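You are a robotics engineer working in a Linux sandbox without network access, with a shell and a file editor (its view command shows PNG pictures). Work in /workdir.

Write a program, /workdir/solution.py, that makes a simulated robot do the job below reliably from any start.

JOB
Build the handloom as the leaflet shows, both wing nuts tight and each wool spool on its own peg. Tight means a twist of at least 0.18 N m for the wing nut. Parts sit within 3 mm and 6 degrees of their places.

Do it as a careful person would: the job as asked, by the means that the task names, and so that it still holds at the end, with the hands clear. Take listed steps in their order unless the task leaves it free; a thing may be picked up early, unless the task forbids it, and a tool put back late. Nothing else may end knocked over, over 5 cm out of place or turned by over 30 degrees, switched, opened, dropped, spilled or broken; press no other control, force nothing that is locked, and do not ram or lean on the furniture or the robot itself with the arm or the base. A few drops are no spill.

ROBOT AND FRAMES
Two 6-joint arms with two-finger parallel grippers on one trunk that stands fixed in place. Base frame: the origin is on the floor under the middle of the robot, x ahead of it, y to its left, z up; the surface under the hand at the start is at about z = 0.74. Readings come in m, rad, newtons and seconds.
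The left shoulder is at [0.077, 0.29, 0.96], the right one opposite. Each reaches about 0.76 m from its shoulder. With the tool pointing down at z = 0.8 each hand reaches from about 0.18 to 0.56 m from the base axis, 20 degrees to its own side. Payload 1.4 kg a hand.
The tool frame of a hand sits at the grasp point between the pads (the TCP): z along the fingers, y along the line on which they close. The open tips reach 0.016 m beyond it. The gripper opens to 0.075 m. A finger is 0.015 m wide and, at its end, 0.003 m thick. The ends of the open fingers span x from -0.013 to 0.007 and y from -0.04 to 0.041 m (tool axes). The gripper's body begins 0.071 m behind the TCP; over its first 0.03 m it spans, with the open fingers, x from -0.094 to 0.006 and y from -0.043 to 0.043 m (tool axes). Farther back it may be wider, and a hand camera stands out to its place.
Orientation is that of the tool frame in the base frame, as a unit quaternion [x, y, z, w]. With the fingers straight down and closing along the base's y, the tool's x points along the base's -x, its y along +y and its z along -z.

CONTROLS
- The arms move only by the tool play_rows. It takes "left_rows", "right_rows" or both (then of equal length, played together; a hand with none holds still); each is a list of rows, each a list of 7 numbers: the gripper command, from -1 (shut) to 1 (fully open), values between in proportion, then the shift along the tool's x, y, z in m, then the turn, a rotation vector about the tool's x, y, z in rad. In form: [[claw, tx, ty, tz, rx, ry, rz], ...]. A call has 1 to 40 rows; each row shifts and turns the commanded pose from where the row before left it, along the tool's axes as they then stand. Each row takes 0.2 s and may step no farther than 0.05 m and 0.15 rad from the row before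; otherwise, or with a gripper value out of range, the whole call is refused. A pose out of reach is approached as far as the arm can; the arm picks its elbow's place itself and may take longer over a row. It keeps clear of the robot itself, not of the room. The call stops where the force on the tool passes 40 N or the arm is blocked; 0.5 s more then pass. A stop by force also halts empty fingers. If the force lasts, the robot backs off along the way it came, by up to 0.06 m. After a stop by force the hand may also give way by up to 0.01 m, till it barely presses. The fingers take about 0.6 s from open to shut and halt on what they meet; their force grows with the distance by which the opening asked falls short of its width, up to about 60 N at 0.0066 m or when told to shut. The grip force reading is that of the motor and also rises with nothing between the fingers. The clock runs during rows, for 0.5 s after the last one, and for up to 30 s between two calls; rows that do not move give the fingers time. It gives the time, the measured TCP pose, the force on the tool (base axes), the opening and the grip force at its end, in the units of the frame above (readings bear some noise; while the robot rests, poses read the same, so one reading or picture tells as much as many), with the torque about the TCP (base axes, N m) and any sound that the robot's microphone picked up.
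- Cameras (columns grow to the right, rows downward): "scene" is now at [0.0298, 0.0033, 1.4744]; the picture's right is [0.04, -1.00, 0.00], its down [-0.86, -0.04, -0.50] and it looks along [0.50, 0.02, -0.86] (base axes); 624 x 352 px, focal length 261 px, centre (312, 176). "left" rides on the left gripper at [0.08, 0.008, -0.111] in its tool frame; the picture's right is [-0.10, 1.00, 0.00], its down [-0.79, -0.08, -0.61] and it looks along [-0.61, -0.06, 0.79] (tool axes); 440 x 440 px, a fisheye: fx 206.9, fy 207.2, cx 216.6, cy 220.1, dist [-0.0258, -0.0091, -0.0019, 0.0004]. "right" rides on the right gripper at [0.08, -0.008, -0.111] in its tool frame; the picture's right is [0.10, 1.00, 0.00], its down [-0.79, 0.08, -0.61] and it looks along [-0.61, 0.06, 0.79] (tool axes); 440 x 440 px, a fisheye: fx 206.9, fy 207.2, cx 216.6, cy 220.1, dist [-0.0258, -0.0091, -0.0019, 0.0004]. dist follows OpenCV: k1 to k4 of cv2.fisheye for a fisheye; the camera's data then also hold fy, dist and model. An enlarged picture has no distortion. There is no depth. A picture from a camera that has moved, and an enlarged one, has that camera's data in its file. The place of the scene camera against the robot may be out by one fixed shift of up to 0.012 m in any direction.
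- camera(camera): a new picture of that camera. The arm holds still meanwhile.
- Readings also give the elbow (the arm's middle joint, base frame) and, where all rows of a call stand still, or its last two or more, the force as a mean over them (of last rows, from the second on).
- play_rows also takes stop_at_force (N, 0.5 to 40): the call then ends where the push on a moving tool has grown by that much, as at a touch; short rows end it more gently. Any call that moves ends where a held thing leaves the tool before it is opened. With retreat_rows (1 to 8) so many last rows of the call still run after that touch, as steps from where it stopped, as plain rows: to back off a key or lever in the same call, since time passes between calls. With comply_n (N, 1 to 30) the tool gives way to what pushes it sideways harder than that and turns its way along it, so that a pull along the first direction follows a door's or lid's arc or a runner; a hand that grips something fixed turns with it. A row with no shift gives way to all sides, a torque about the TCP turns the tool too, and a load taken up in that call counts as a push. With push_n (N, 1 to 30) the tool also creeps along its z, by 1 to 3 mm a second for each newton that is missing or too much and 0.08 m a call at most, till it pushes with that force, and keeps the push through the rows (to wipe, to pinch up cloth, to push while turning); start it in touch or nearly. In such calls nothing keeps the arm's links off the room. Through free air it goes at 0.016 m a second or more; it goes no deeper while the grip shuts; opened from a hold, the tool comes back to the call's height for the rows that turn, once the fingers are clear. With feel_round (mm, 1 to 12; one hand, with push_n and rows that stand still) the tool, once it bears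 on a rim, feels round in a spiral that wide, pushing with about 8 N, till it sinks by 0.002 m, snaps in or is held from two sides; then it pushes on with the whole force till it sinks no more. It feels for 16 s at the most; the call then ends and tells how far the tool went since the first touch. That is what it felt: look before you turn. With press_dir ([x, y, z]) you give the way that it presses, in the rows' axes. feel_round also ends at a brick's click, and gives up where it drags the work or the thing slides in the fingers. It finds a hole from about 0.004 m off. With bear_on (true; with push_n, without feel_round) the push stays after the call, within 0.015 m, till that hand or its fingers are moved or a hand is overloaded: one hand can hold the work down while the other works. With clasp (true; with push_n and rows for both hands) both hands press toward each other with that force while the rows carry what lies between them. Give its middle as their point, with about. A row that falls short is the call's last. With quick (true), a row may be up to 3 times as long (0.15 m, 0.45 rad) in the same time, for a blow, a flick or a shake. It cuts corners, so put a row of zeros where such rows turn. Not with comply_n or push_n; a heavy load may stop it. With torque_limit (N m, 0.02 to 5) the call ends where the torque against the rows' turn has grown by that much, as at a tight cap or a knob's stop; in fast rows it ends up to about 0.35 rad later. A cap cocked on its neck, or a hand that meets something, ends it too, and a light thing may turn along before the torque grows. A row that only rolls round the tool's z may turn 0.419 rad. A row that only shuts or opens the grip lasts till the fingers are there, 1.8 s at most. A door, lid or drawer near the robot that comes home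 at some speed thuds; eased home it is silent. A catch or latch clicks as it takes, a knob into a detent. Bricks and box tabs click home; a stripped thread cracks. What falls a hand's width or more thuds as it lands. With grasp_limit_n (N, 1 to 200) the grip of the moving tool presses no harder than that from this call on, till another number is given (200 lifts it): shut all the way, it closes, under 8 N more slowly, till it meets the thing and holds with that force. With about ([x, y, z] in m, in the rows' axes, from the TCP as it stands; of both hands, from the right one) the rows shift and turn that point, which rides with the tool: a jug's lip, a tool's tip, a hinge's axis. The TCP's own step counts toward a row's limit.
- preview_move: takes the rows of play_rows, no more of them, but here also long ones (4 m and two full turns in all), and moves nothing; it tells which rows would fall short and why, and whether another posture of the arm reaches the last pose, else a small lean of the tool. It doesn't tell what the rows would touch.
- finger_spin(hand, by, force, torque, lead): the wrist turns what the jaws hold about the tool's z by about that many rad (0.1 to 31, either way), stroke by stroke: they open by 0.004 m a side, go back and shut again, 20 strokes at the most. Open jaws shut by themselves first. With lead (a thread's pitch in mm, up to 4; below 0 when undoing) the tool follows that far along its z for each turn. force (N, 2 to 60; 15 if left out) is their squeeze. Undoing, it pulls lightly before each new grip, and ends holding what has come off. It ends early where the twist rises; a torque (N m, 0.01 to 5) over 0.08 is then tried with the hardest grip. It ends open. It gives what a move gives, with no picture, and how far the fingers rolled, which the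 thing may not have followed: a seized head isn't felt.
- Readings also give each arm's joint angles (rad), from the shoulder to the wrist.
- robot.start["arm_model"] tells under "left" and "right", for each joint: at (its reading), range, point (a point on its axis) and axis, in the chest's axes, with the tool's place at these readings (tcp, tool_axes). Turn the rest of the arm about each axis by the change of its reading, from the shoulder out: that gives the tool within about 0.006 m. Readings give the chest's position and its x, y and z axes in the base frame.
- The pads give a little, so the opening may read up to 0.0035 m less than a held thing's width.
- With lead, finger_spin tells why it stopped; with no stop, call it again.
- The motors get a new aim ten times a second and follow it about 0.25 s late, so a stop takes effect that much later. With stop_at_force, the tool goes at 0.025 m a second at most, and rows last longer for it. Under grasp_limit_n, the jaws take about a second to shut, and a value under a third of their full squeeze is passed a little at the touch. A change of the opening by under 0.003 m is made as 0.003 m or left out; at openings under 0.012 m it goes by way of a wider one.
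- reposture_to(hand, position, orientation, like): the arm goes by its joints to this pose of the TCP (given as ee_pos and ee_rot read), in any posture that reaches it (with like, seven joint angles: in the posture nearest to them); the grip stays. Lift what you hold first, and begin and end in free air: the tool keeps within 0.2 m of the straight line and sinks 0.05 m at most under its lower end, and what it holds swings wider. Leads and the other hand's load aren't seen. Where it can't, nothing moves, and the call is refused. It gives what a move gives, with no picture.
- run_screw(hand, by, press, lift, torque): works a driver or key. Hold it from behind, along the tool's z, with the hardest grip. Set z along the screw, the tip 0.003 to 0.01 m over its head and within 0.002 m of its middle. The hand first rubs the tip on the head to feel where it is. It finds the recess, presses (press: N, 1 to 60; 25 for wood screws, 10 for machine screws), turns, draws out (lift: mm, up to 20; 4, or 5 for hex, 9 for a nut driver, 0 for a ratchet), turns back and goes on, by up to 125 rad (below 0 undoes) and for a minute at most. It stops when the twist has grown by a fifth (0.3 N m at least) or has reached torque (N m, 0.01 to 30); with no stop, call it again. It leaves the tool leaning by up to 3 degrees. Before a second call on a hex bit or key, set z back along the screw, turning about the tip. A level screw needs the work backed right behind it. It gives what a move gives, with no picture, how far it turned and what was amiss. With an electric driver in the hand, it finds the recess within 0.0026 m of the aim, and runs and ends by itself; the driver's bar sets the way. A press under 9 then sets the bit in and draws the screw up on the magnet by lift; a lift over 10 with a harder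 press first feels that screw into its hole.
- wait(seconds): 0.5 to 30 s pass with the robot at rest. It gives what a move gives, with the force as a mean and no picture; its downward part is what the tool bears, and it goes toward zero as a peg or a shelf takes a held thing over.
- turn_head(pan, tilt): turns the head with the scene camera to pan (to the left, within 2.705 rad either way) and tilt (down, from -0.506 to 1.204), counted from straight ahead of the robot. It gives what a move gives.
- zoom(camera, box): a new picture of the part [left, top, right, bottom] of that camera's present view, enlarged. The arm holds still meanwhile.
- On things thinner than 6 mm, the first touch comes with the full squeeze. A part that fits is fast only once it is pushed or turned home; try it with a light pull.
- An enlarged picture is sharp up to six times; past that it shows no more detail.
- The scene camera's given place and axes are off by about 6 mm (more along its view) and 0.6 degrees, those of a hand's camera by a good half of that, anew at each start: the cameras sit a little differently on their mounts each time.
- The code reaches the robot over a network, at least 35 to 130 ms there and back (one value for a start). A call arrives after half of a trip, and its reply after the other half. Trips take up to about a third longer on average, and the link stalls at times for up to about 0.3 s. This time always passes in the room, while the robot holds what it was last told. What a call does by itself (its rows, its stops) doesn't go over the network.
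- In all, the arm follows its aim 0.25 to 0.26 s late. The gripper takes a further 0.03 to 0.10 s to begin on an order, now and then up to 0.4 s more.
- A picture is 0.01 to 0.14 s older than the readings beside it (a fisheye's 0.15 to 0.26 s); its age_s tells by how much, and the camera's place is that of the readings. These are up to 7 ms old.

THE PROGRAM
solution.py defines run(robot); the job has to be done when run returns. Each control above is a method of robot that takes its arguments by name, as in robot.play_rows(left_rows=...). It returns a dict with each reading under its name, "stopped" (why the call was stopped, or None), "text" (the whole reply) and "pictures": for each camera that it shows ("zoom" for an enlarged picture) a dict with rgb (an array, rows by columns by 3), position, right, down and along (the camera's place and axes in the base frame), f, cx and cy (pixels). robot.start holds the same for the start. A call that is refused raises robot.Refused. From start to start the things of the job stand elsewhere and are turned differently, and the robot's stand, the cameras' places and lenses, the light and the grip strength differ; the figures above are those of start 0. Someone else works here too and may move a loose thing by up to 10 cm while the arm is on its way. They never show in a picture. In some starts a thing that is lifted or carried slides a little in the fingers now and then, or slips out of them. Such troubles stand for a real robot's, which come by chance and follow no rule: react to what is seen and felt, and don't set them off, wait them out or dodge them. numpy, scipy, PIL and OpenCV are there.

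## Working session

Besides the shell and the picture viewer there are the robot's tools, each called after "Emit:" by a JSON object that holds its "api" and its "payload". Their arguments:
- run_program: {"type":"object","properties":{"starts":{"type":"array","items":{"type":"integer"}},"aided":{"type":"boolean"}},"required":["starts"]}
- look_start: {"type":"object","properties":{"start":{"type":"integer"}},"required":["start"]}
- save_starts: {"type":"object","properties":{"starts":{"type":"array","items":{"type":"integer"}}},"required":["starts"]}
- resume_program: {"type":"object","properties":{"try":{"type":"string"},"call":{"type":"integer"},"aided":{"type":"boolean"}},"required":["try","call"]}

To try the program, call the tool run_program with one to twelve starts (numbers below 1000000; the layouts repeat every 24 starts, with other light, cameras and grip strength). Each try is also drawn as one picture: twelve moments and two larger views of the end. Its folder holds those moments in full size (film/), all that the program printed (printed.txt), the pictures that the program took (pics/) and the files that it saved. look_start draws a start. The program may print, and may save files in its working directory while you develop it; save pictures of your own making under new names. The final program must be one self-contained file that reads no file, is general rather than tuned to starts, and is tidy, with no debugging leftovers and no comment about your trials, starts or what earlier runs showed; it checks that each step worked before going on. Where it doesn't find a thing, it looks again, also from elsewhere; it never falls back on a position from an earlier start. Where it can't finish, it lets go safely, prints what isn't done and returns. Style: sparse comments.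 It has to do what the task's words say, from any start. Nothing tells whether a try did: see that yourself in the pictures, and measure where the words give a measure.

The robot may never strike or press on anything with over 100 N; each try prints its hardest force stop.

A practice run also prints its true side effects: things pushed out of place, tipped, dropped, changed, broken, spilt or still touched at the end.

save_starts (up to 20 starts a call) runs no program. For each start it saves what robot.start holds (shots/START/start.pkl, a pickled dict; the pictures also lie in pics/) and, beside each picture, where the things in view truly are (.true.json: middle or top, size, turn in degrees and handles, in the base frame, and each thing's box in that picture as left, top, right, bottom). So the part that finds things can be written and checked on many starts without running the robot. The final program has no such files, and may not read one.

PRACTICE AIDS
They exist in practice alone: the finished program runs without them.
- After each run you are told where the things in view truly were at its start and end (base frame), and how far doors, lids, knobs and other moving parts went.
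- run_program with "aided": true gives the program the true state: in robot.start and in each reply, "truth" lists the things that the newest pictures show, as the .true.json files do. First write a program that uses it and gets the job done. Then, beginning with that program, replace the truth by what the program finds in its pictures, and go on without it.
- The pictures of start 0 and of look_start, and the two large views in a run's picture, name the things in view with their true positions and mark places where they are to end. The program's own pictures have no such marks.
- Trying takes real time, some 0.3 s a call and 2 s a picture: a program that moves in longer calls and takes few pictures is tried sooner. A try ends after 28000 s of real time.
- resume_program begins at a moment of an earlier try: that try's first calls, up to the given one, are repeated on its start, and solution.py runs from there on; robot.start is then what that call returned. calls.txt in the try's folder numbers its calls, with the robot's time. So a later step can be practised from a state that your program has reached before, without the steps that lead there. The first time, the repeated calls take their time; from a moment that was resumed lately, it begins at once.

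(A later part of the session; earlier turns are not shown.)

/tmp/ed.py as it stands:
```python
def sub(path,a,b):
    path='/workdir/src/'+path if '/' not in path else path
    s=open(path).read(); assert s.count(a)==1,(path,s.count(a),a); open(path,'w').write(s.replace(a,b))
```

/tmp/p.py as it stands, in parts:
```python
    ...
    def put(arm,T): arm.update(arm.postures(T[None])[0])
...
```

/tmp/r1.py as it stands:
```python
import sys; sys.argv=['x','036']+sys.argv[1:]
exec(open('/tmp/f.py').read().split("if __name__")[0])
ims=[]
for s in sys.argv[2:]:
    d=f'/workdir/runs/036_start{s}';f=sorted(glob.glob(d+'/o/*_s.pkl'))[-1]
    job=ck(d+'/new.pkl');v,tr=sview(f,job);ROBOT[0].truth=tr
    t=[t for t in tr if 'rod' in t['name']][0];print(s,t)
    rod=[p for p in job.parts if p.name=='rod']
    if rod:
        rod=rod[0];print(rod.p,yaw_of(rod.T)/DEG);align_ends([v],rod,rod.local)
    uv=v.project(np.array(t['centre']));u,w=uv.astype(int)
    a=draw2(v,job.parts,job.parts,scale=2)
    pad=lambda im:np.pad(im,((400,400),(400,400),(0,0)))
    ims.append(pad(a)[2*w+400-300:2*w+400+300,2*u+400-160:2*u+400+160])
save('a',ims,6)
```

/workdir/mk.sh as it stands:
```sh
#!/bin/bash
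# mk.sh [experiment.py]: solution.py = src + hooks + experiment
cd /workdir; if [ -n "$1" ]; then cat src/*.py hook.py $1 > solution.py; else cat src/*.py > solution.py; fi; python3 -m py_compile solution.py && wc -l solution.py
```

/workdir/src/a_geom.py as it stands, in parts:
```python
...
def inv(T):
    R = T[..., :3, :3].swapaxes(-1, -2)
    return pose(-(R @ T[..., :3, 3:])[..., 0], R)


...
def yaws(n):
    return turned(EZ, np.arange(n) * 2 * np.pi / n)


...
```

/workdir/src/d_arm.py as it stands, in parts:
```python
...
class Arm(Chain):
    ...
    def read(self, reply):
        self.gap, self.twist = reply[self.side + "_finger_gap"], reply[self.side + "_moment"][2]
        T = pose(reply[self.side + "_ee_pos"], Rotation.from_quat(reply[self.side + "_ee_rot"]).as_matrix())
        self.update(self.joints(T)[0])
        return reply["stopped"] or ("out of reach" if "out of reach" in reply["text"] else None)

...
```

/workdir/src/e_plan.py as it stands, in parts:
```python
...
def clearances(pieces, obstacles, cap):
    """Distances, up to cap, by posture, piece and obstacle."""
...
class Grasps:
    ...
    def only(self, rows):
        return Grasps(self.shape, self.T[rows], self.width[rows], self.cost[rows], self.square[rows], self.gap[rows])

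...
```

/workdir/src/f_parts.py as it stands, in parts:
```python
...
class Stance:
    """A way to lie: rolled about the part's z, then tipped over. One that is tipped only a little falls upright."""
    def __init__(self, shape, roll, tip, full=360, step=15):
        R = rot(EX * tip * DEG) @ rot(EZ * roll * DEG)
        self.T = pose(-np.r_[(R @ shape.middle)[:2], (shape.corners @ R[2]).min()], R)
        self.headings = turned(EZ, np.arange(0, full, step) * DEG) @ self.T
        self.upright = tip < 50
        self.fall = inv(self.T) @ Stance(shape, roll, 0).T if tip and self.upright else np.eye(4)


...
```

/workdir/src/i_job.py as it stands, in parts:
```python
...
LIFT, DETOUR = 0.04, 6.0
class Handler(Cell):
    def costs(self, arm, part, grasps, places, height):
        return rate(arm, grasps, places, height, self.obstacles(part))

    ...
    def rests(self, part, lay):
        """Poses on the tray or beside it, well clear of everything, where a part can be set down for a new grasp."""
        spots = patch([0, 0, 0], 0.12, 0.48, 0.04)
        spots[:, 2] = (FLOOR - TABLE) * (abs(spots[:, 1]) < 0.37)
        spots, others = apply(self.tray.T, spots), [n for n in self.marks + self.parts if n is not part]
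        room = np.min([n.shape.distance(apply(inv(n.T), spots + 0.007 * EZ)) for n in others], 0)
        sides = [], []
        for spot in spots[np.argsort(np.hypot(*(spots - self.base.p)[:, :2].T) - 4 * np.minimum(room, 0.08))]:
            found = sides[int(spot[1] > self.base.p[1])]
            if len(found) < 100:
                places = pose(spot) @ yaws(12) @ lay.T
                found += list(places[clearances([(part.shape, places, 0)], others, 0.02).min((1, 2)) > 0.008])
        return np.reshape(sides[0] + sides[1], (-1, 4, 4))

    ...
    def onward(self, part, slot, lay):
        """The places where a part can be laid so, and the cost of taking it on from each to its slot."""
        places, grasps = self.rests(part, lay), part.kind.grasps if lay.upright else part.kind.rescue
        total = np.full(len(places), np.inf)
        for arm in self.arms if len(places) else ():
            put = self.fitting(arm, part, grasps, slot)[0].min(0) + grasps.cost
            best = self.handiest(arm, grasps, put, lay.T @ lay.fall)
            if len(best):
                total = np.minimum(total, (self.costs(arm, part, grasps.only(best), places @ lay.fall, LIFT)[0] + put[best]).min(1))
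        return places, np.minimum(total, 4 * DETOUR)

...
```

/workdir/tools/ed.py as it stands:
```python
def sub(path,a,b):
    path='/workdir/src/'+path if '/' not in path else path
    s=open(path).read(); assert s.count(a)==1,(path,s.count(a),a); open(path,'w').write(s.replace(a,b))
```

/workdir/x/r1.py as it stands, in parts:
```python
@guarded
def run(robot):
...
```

View /workdir/v/a.png

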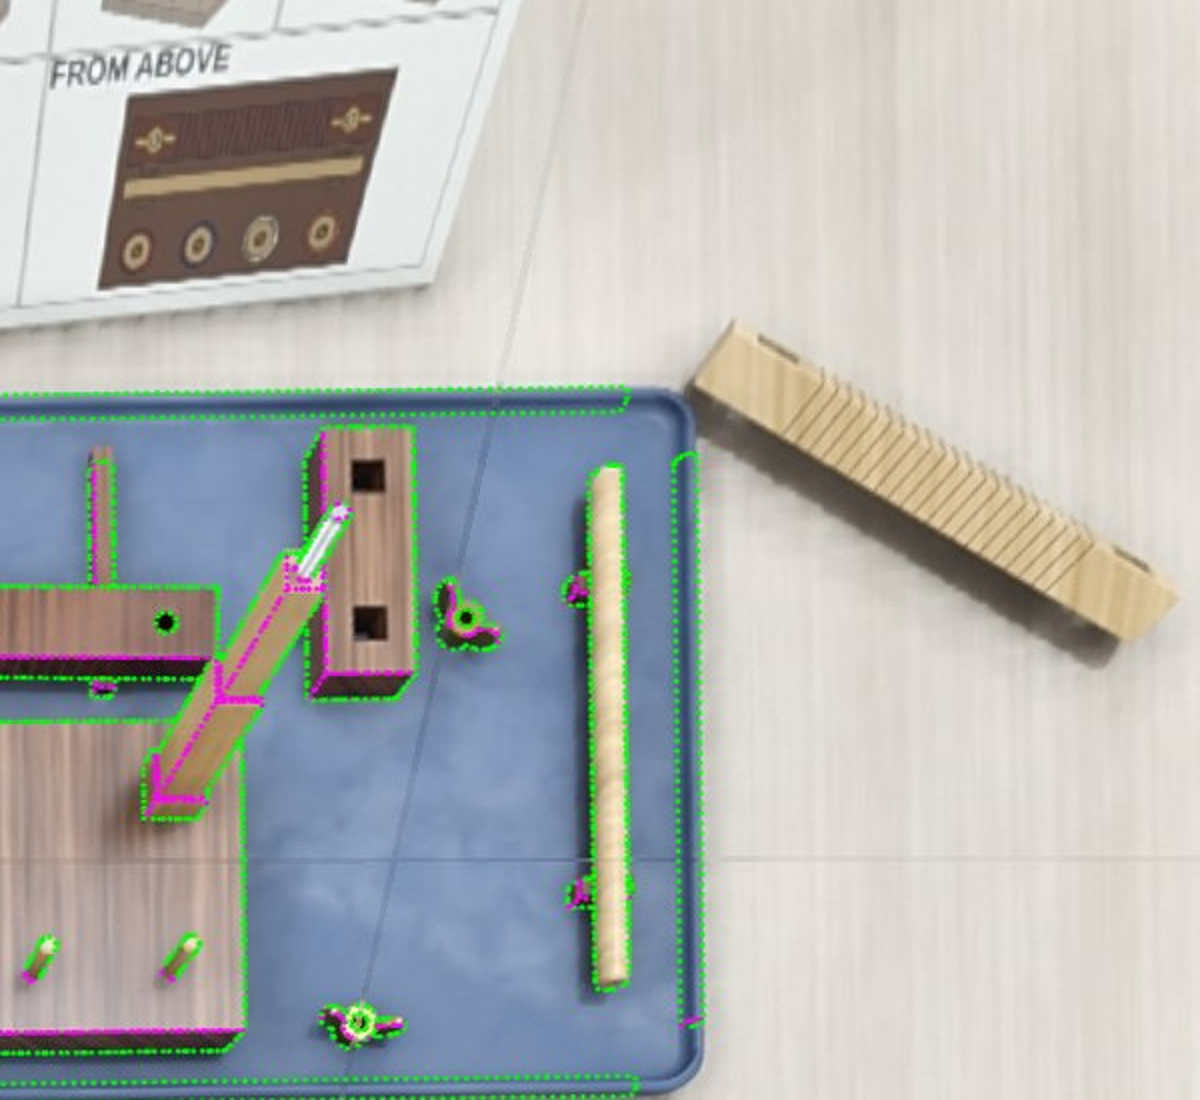

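```bash
cd /workdir && cat > /tmp/e4.py <<'E'
exec(open('/tmp/ed.py').read())
sub('f_parts.py','''        self.upright = tip < 50
        self.fall = inv(self.T) @ Stance(shape, roll, 0).T if tip and self.upright else np.eye(4)
''','''        self.upright, self.falls = tip < 50, 0 < tip < 50
        self.fall = inv(self.T) @ Stance(shape, roll, 0).T if self.falls else np.eye(4)
''')
sub('i_job.py','''                found += list(places[clearances([(part.shape, places, 0)], others, 0.02).min((1, 2)) > 0.008])
''','''                found += list(places[clearances([(part.shape, places, 0.015 * lay.falls)], others, 0.02).min((1, 2)) > 0.008])
''')
sub('i_job.py','''            if len(best):
                total = np.minimum(total, (self.costs(arm, part, grasps.only(best), places @ lay.fall, LIFT)[0] + put[best]).min(1))
''','''            for turn in yaws(2 if lay.falls and len(part.kind.same) > 1 else 1) if len(best) else ():
                take = self.costs(arm, part, grasps.only(best), places @ lay.fall @ turn, LIFT)[0]
                total = np.minimum(total, (take + put[best]).min(1))
''')
E
python3 /tmp/e4.py; (timeout 500 ./py /tmp/p5.py 3 20 "[('lower beam',1),('top beam',1)]" > /tmp/o1 2>&1 &  timeout 500 ./py /tmp/p5.py 2 20 "[('lower beam',1),('top beam',1)]" > /tmp/o2 2>&1; wait); cat /tmp/o1 /tmp/o2
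```

```text
19 lower beam/1 at [ 525. -206.  763.]:  r14.5 down:tip 47 1.2 3.2 r3.2  ok 14s
2 top beam/1 at [499. 178. 763.]:  l13.0 down:tip 47 0.7 2.3 l2.3  ok 12s
1 lower beam/1 at [494. 161. 763.]:  l11.6 down:tip 47 0.6 1.0 l1.0  ok 12s
10 top beam/1 at [555.  51. 763.]:  l14.4 down:tip 47 0.7 2.3 l2.3  ok 11s
8 lower beam/1 at [ 424. -267.  763.]:  r12.0 down:tip 47 0.7 1.2 r1.2  ok 12s
13 top beam/1 at [ 425. -203.  763.]:  ('FAIL', 'no way to bring the top beam') NOT 8s
9 lower beam/1 at [462. 188. 763.]:  l29.7 down:tip 90 0.9 24.0 l11.6 down:tip 47 0.6 1.0 l1.0  ok 19s
17 top beam/1 at [ 450. -268.  763.]:  r12.9 down:tip 47 0.6 2.3 r2.3  ok 9s
9 lower beam/1 at [ 491. -198.  763.]:  r34.8 down:tip 47 0.7 24.0 r7.0 down:tip 0 1.0 1.0 r1.0  ok 18s
12 top beam/1 at [ 420. -119.  763.]:  r13.1 down:tip 47 0.5 2.3 r2.3  ok 12s
18 lower beam/1 at [447. 117. 763.]:  l11.6 down:tip 47 0.6 1.0 l1.0  ok 12s
17 top beam/1 at [ 396. -224.  763.]:  r12.9 down:tip 47 0.6 2.3 r2.3  ok 11s
3 lower beam/1 at [ 529. -109.  763.]:  r32.8 down:tip 90 1.3 24.0 r30.8 down:tip 90 1.4 24.0 r30.8 down:tip 90 1.4 24.0 r30.8 down:tip 90 1.4 24.0 NOT 34s
6 top beam/1 at [501.  66. 763.]:  l13.8 down:tip 47 0.8 2.6 l2.6  ok 7s
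11 lower beam/1 at [ 463. -317.  763.]:  r14.2 down:tip 47 2.2 1.8 r1.8  ok 12s
23 top beam/1 at [ 477. -287.  763.]:  r12.9 down:tip 47 0.6 2.4 r2.4  ok 9s
13 lower beam/1 at [ 454. -200.  763.]:  r13.8 down:tip 47 1.7 1.6 r1.6  ok 11s
2 top beam/1 at [470. 118. 763.]:  l14.4 down:tip 47 0.7 2.3 l2.3  ok 10s
23 lower beam/1 at [487.  66. 763.]:  l11.9 down:tip 47 0.6 1.0 l1.0  ok 9s
7 top beam/1 at [429.  74. 763.]:  l13.1 down:tip 47 0.7 2.3 l2.3  ok 9s
20 lower beam/1 at [ 453. -143.  763.]:  l32.9 down:tip 90 0.7 24.0 l11.6 down:tip 47 0.5 1.0 l1.0  ok 34s
6 top beam/1 at [ 418. -354.  763.]:  r13.5 down:tip 47 1.2 2.3 r2.3  ok 9s
15 lower beam/1 at [ 422. -369.  763.]:  r12.6 down:tip 47 0.8 1.8 r1.8  ok 13s
12 top beam/1 at [435. 356. 763.]:  l12.9 down:tip 47 0.5 2.3 l2.3  ok 10s
7 lower beam/1 at [ 484. -239.  763.]:  r14.2 down:tip 47 1.7 1.8 r1.8  ok 12s
17 top beam/1 at [454. 279. 763.]:  l12.8 down:tip 47 0.5 2.3 l2.3  ok 9s
4 lower beam/1 at [495. 255. 763.]:  l11.6 down:tip 47 0.5 1.0 l1.0  ok 11s
6 top beam/1 at [498.  61. 763.]:  l13.4 down:tip 47 0.8 2.6 l2.6  ok 8s
6 lower beam/1 at [ 491. -384.  763.]:  r36.2 down:tip 47 1.2 24.0 r9.1 down:tip 0 0.5 1.8 l1.8  ok 29s
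16 top beam/1 at [408. 235. 763.]:  l33.7 down:tip 90 1.2 24.0 l12.9 down:tip 47 0.6 2.3 l2.3  ok 16s
10 lower beam/1 at [414. 229. 763.]:  l11.6 down:tip 47 0.6 1.0 l1.0  ok 11s
0 top beam/1 at [ 416. -133.  763.]:  r13.0 down:tip 47 0.7 2.3 r2.3  ok 10s
12 lower beam/1 at [ 451. -138.  763.]:  r34.6 down:tip 47 0.6 24.0 r7.1 down:tip 0 1.0 1.0 r1.0  ok 20s
3 top beam/1 at [504. 206. 763.]:  l30.0 down:tip 90 1.0 24.0 l12.9 down:tip 47 0.5 2.3 l2.3  ok 14s
14 lower beam/1 at [425. 277. 763.]:  l11.7 down:tip 47 0.6 1.2 l1.2  ok 12s
15 top beam/1 at [450. 208. 763.]:  l12.8 down:tip 47 0.5 2.3 l2.3  ok 8s
4 lower beam/1 at [ 486. -199.  763.]:  ('FAIL', 'no way to bring the lower beam') NOT 7s
2 top beam/1 at [ 432. -325.  763.]:  r13.0 down:tip 47 0.6 2.3 r2.3  ok 8s
22 lower beam/1 at [382. 127. 763.]:  l12.2 down:tip 47 0.6 1.0 l1.0  ok 11s
3 top beam/1 at [ 509. -181.  763.]:  r13.2 down:tip 47 0.5 2.7 r2.7  ok 8s
```

```bash
cd /workdir && grep -c "lay.falls" src/*.py | tr '\n' ' '; sed -i 's/^@guarded/LIMIT_S[0]=700\n@guarded/' x/r1.py && cat x/r1.py && ./mk.sh x/r1.py
```

```text
src/a_geom.py:0 src/b_kit.py:0 src/c_vision.py:0 src/d_arm.py:0 src/e_plan.py:0 src/f_parts.py:0 src/g_survey.py:0 src/h_cell.py:0 src/i_job.py:2 src/j_job.py:0 LIMIT_S[0]=700
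@guarded
def run(robot):
    job=begin(robot,'/workdir/runs/038_start47/new.pkl')
    for a in job.arms: a.robot=ROBOT[0]
    job.slots=job.slots[:3]
    job.stale=False
    try: job.build()
    finally: print([s.name for s in job.slots if not s.done()],sum(s.setbacks for s in job.slots),ROBOT[0].calls)
2223 solution.py
```

Emit:
{"api": "resume_program", "payload": {"try": "038_start47", "call": 157, "aided": true}}

```text
start 47: the program ran to its end; ended at 502 s after 168 calls; force stops 0; side effects: none; picture: runs/041_start47/film.png
truly, at the start (base frame, m): loom post middle [0.504, -0.34, 0.846], turned -90.0 degrees; forked bracket middle [0.586, 0.059, 0.756], turned -27.0 degrees; loom post middle [0.576, -0.34, 0.846], turned -90.0 degrees; forked bracket middle [0.497, 0.119, 0.756], turned 28.0 degrees; thick lower beam middle [0.578, -0.14, 0.765], turned -90.0 degrees; heddle rod middle [0.455, -0.459, 0.761], turned 0.0 degrees; dark top beam middle [0.508, -0.14, 0.762], turned -90.0 degrees; red wool spool middle [0.682, 0.117, 0.765], turned 104.0 degrees; blue wool spool middle [0.341, 0.186, 0.771], turned -173.0 degrees; cream wool spool middle [0.406, 0.205, 0.771], turned 88.0 degrees; orange wool spool middle [0.319, 0.12, 0.771], turned 134.0 degrees; wing nut middle [0.314, -0.337, 0.756], turned 79.0 degrees; wing nut middle [0.513, -0.392, 0.756], turned 43.0 degrees; loom base middle [0.38, -0.14, 0.774], turned -90.0 degrees; blue tray middle [0.455, -0.14, 0.753], turned -90.0 degrees
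truly, at the end (base frame, m): loom post middle [0.42, -0.24, 0.851], turned -90.0 degrees; forked bracket middle [0.528, 0.027, 0.756], turned -30.0 degrees; loom post middle [0.42, -0.04, 0.851], turned -90.0 degrees; forked bracket middle [0.497, 0.119, 0.756], turned 28.0 degrees; thick lower beam middle [0.42, -0.139, 0.799], turned 90.0 degrees; heddle rod middle [0.455, -0.459, 0.761], turned 0.0 degrees; dark top beam middle [0.507, -0.139, 0.762], turned -90.0 degrees; red wool spool middle [0.682, 0.117, 0.765], turned 104.0 degrees; blue wool spool middle [0.341, 0.186, 0.771], turned -173.0 degrees; cream wool spool middle [0.406, 0.205, 0.771], turned 88.0 degrees; orange wool spool middle [0.319, 0.12, 0.771], turned 134.0 degrees; wing nut middle [0.314, -0.337, 0.756], turned 79.0 degrees; wing nut middle [0.513, -0.392, 0.756], turned 43.0 degrees
[] 2 325
```

```bash
cd /workdir; ./L 041 47 0 9999 210 | grep -E "plan|find|SETB|gap 0|set down|deliver|SOUND|STOP|inspect" | grep -v move | head -40
```

```text
157 plan lower beam right 35.5 lower beam [554.23 -156.48 770.52] [1.35 -51.55 10.85] [965.93 258.82 0] skew 0 0
171 gap 0.0215 21.7
175 deliver inf 0
175 set down [394.58 -630.15 752.42] tip 47 cost 0.6 24.0
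189 plan lower beam right 10.8 lower beam [401.87 -630.21 740] [0 -118. 14.] [-69.94 743.14 -665.47] skew 6 1
204 gap 0.0335 34.0
208 deliver inf 0
208 set down [466.5 323.9 740.02] tip 0 cost 3.2 1.7
222 plan lower beam left 2.3 lower beam [466.8 323.44 740.05] [0 -118. 14.] [0 788.01 -615.66] skew 0 1
240 gap 0.0335 34.0
244 deliver 0.1 0
316 inspect [0.29 0.53 0.91] [0.1, -0.2, -0.3] 0.98 388
```

```bash
cd /workdir && mkdir -p old/src_v8 && cp src/*.py old/src_v8/ && grep -n "note(" src/*.py | wc -l && awk 'length>120 && !/note\(/ {print FILENAME":"FNR": "length}' src/*.py | wc -l && awk 'length>120 && !/note\(/ {print FILENAME":"FNR":"$0}' src/*.py | sed 's|src/||'
```

```text
19
52
b_kit.py:15:        return np.vstack([box(back, face, -8, 8, 7.4, 18.1), box(back, face + 1.6 * np.sign(back - face), -8, 8, 7.4, 20.7)])
b_kit.py:34:        "spool": Shape([lathe([(14.3, 1.9), (18.6, 8), (18.6, 42), (14.3, 48.1)], n=32), lathe([(14, 0), (14, 50)], n=32)],
b_kit.py:37:        "racks": Shape([box(25.2, 144.9, -222, -178.1, 6, 26.4)] + [box(28, 139.6, y - 4.8, y + 4.8, 6, 13.5) for y in (-75, 75)]
b_kit.py:44:        "leaflet": Shape([box(0, 2, -211, 211, 3, 303) @ slope.T, box(-0.6, 0, -163, -38.5, 14, 82.5) @ slope.T], step=3,
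b_kit.py:67:    body = [box(-94, 6, -45, 45, -91, -66), lathe([(30, -91), (30, -200)], -44, 0, 12), box(-95, -70, -17, 17, -121, -91)]
b_kit.py:79:STAND = Shape([], hidden=[box(-300, 160, -425, 425, 700, 893)] + [lathe([(68, 880), (68, 1010)], 60, y, 12) for y in (-300, 300)])
c_vision.py:191:    Each node seen gets the number of its visible edge points and the share that match; gives the free ones' covariances.
d_arm.py:77:        masses = ((1.4, (points[..., 1, :] + points[..., 2, :]) / 2, 1), (1.0, (points[..., 2, :] + points[..., 3, :]) / 2, 2),
d_arm.py:170:        self.read(self.robot.reposture_to(hand=self.side, position=self.home[:3, 3].tolist(), orientation=turn.tolist()))
e_plan.py:78:                if (a, b) not in checked and not free(np.linspace(Q[a], Q[b], int(length[a, b] / 0.025) + 2)[1:-1]).all():
e_plan.py:108:        turns = [np.cross(EZ, self.T[:, :3, 1]) * a + EZ * b for a, b in itertools.product({tip, -tip}, {twist, -twist})]
e_plan.py:115:    """Costs, by place and grasp, of taking or leaving a part that goes straight up or down by height; and the ways in."""
f_parts.py:3:# ---------------------------------------------------------------- how the parts lie, how they are held and where they go
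f_parts.py:7:WOOL = {"red": (0.60, 0.19, 0.21), "blue": (0.16, 0.27, 0.57), "cream": (0.33, 0.34, 0.33), "orange": (0.53, 0.31, 0.16)}
f_parts.py:9:RACKS = {"post": [(49, -200, 7, 0), (121, -200, 7, 0)], "lower beam": [(123, 0, 13.7, 0)], "top beam": [(53, 0, 13.7, 0)],
f_parts.py:36:    """A sort of part: its symmetry about z, its stances, its grasps, and the pinches that serve when it has fallen over."""
f_parts.py:43:        self.families += [thin.askew(tip * DEG, twist * DEG) for tip in (0, 12) for twist in (20, 35, 50) if len(thin.T)]
f_parts.py:45:        self.rescue = self.table([(on_edge @ grip(point, yaw, lean) @ pose(-back * MM * EZ), width, back) for point, yaw, width in pinches
f_parts.py:70:         [((0, y, low(z, a)), 90, a, 34, (y / 90) ** 2 + (z > 6)) for y in range(-75, 76, 25) for z in (6, 8.5) for a in STEEP],
g_survey.py:33:    return step * mean(like * seen, -24, -2) * mean((1 - like) * seen, 2, 14) * (mean(seen, -4, 7) == 1) * (past > -0.1 * away)
g_survey.py:40:    signs = sum(end_signs(view, rod, end * (rod.shape.half[1] + shifts), blockers)[::end] for view in views for end in (-1, 1))
g_survey.py:41:    signs = (gaussian_filter1d(signs, 1.5) - np.minimum(10 * abs(shifts), 0.25)) * (abs(shifts) < (0.03 if rod.parent else 0.11))
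g_survey.py:57:    """Try a thing in each stance at each spot, ignoring the pixels that `cover` marks; gives the likeliest poses, scored."""
g_survey.py:83:    lifts = (np.where(filled, heights + 0.25 * MM, TABLE).max(1) - P[:, 2] - np.outer(slopes, (P - P.mean(0)) @ axis)).max(1)
g_survey.py:84:    part.T = pose(sight / sight[2] * lifts.min()) @ turned(np.cross(axis, EZ), slopes[lifts.argmin()], P.mean(0)) @ part.T
g_survey.py:91:        self.tray, self.base, self.leaflet = (Node(name, np.eye(4), SHAPES[name]) for name in ("tray", "base", "leaflet"))
g_survey.py:141:        sight, ground = middle - view.eye.p, [self.floor, self.racks, self.base] + [n for n in self.loose() if "beam" in n.name]
g_survey.py:154:        """Batches of scored poses to try: in the racks, then in each stance on the table and on top of the low things."""
g_survey.py:188:                    if sure > best and all((n.shape.distance(apply(inv(n.T), core)) < 0).mean() < 0.1 for n in self.parts):
g_survey.py:227:            fit([view], self.marks, {view.eye.parent: spread(0.1, 8, 0.6, 0.01), self.tray: flat, self.base: flat}, self.marks)
g_survey.py:228:            self.locate(view, self.leaflet, patch(apply(self.tray.T, [0.22, 0, 0]), 0.08, 0.1, 0.004), 20, 2, self.marks)
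h_cell.py:45:        view = self.enlarged(np.clip([uv.min(0) - 6, uv.max(0) + 6], 0, self.overview.size).astype(int).ravel().tolist())
h_cell.py:65:            steps = grid([0], [0], [0], span(wide, 0.4), span(wide, 0.4), span(0.7 * wide, 1.5)) @ freedom(arm.eye.T, arm.eye, 1).T
h_cell.py:136:        """Find a nut's heading on its stud; if need be, a part that hangs above its seat, or a loose one that lies a little off."""
h_cell.py:139:            hunt(views, part, part.T @ yaws(30)[:15], np.eye(4), grid([0], [0], span(1 + 8 * thorough, 1), [0], [0], [0]), blockers)
h_cell.py:175:        path = [q for k in range(1, len(Q)) for q in np.linspace(Q[k - 1], Q[k], 4 if near[k - 1:k + 1].any() else 2)[1:]]
h_cell.py:210:        self.find_missing(overhead([v for v in views if v.eye is arm.eye], spot[:2] - 0.16, spot[:2] + 0.16), arm.body[:4])
i_job.py:29:                found += list(places[clearances([(part.shape, places, 0.015 * lay.falls)], others, 0.02).min((1, 2)) > 0.008])
i_job.py:37:            rows = rows[clearances(arm.hand_pieces(tools[rows], grasps.gap[rows]), [self.table], 0.002).min((1, 2)) > 1.2 * MM]
i_job.py:53:        """The best way to take one of some parts, in a grasp that can fit it or else set it down; None if there is none."""
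i_job.py:64:            if grasps and part.fallen() == (grasps is kind.rescue) and (grasps is kind.grasps or best()[0] > grasps.cost.min() + 2):
i_job.py:101:        begun = [part for part, (side, above) in zip(parts, offsets) if side < 0.012 and -0.012 < above < slot.gates[-1, 0] - 2.5 * MM]
i_job.py:117:        """Approach and look till the key points, which ride with the tool, are where they would be with it at where()."""
i_job.py:153:        part.local = pose(slid[:3, 3] * [1, 0, 1] + PAD, rot(rotvec(slid[:3, :3]) * EY)) @ pose(-PAD) @ inv(grasp.square)
i_job.py:157:        """Bring the held part straight down to a pose in the base's frame, lining it up afresh at each of a slot's gates."""
i_job.py:176:                self.steer(arm, lambda: at(height + 0.004, nudge), 0.014 * EZ, lambda: apply(part.local, keys), close, look)
i_job.py:230:                cost, way = self.costs(arm, part, grasp, places, LIFT) if len(places) else (np.full((1, 1), np.inf), None)
i_job.py:291:            part.name, part.colour = (slot.name, WOOL[slot.name.split()[0]]) if slot.kind.name == "spool" else (part.name, None)
j_job.py:65:        """Grip the nut and turn it, in short steps near the beam; gives the greatest twist, and whether the nut stalled."""
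j_job.py:74:            self.swing(arm, nut, start, (done + np.arange(1, more + 1)) * NOTCH, 6 * MM if snug else 3 * MM * (to_go > 5.5))
j_job.py:89:        """Turn a nut down its stud, stroke by stroke, till it is tight; the first one halts on the way for the rod's sake."""
j_job.py:100:                if worth[side, np.rint(np.linspace(now, now + swing, 72) / NOTCH).astype(int)[2:] % 72, lean].min() < -3:
```

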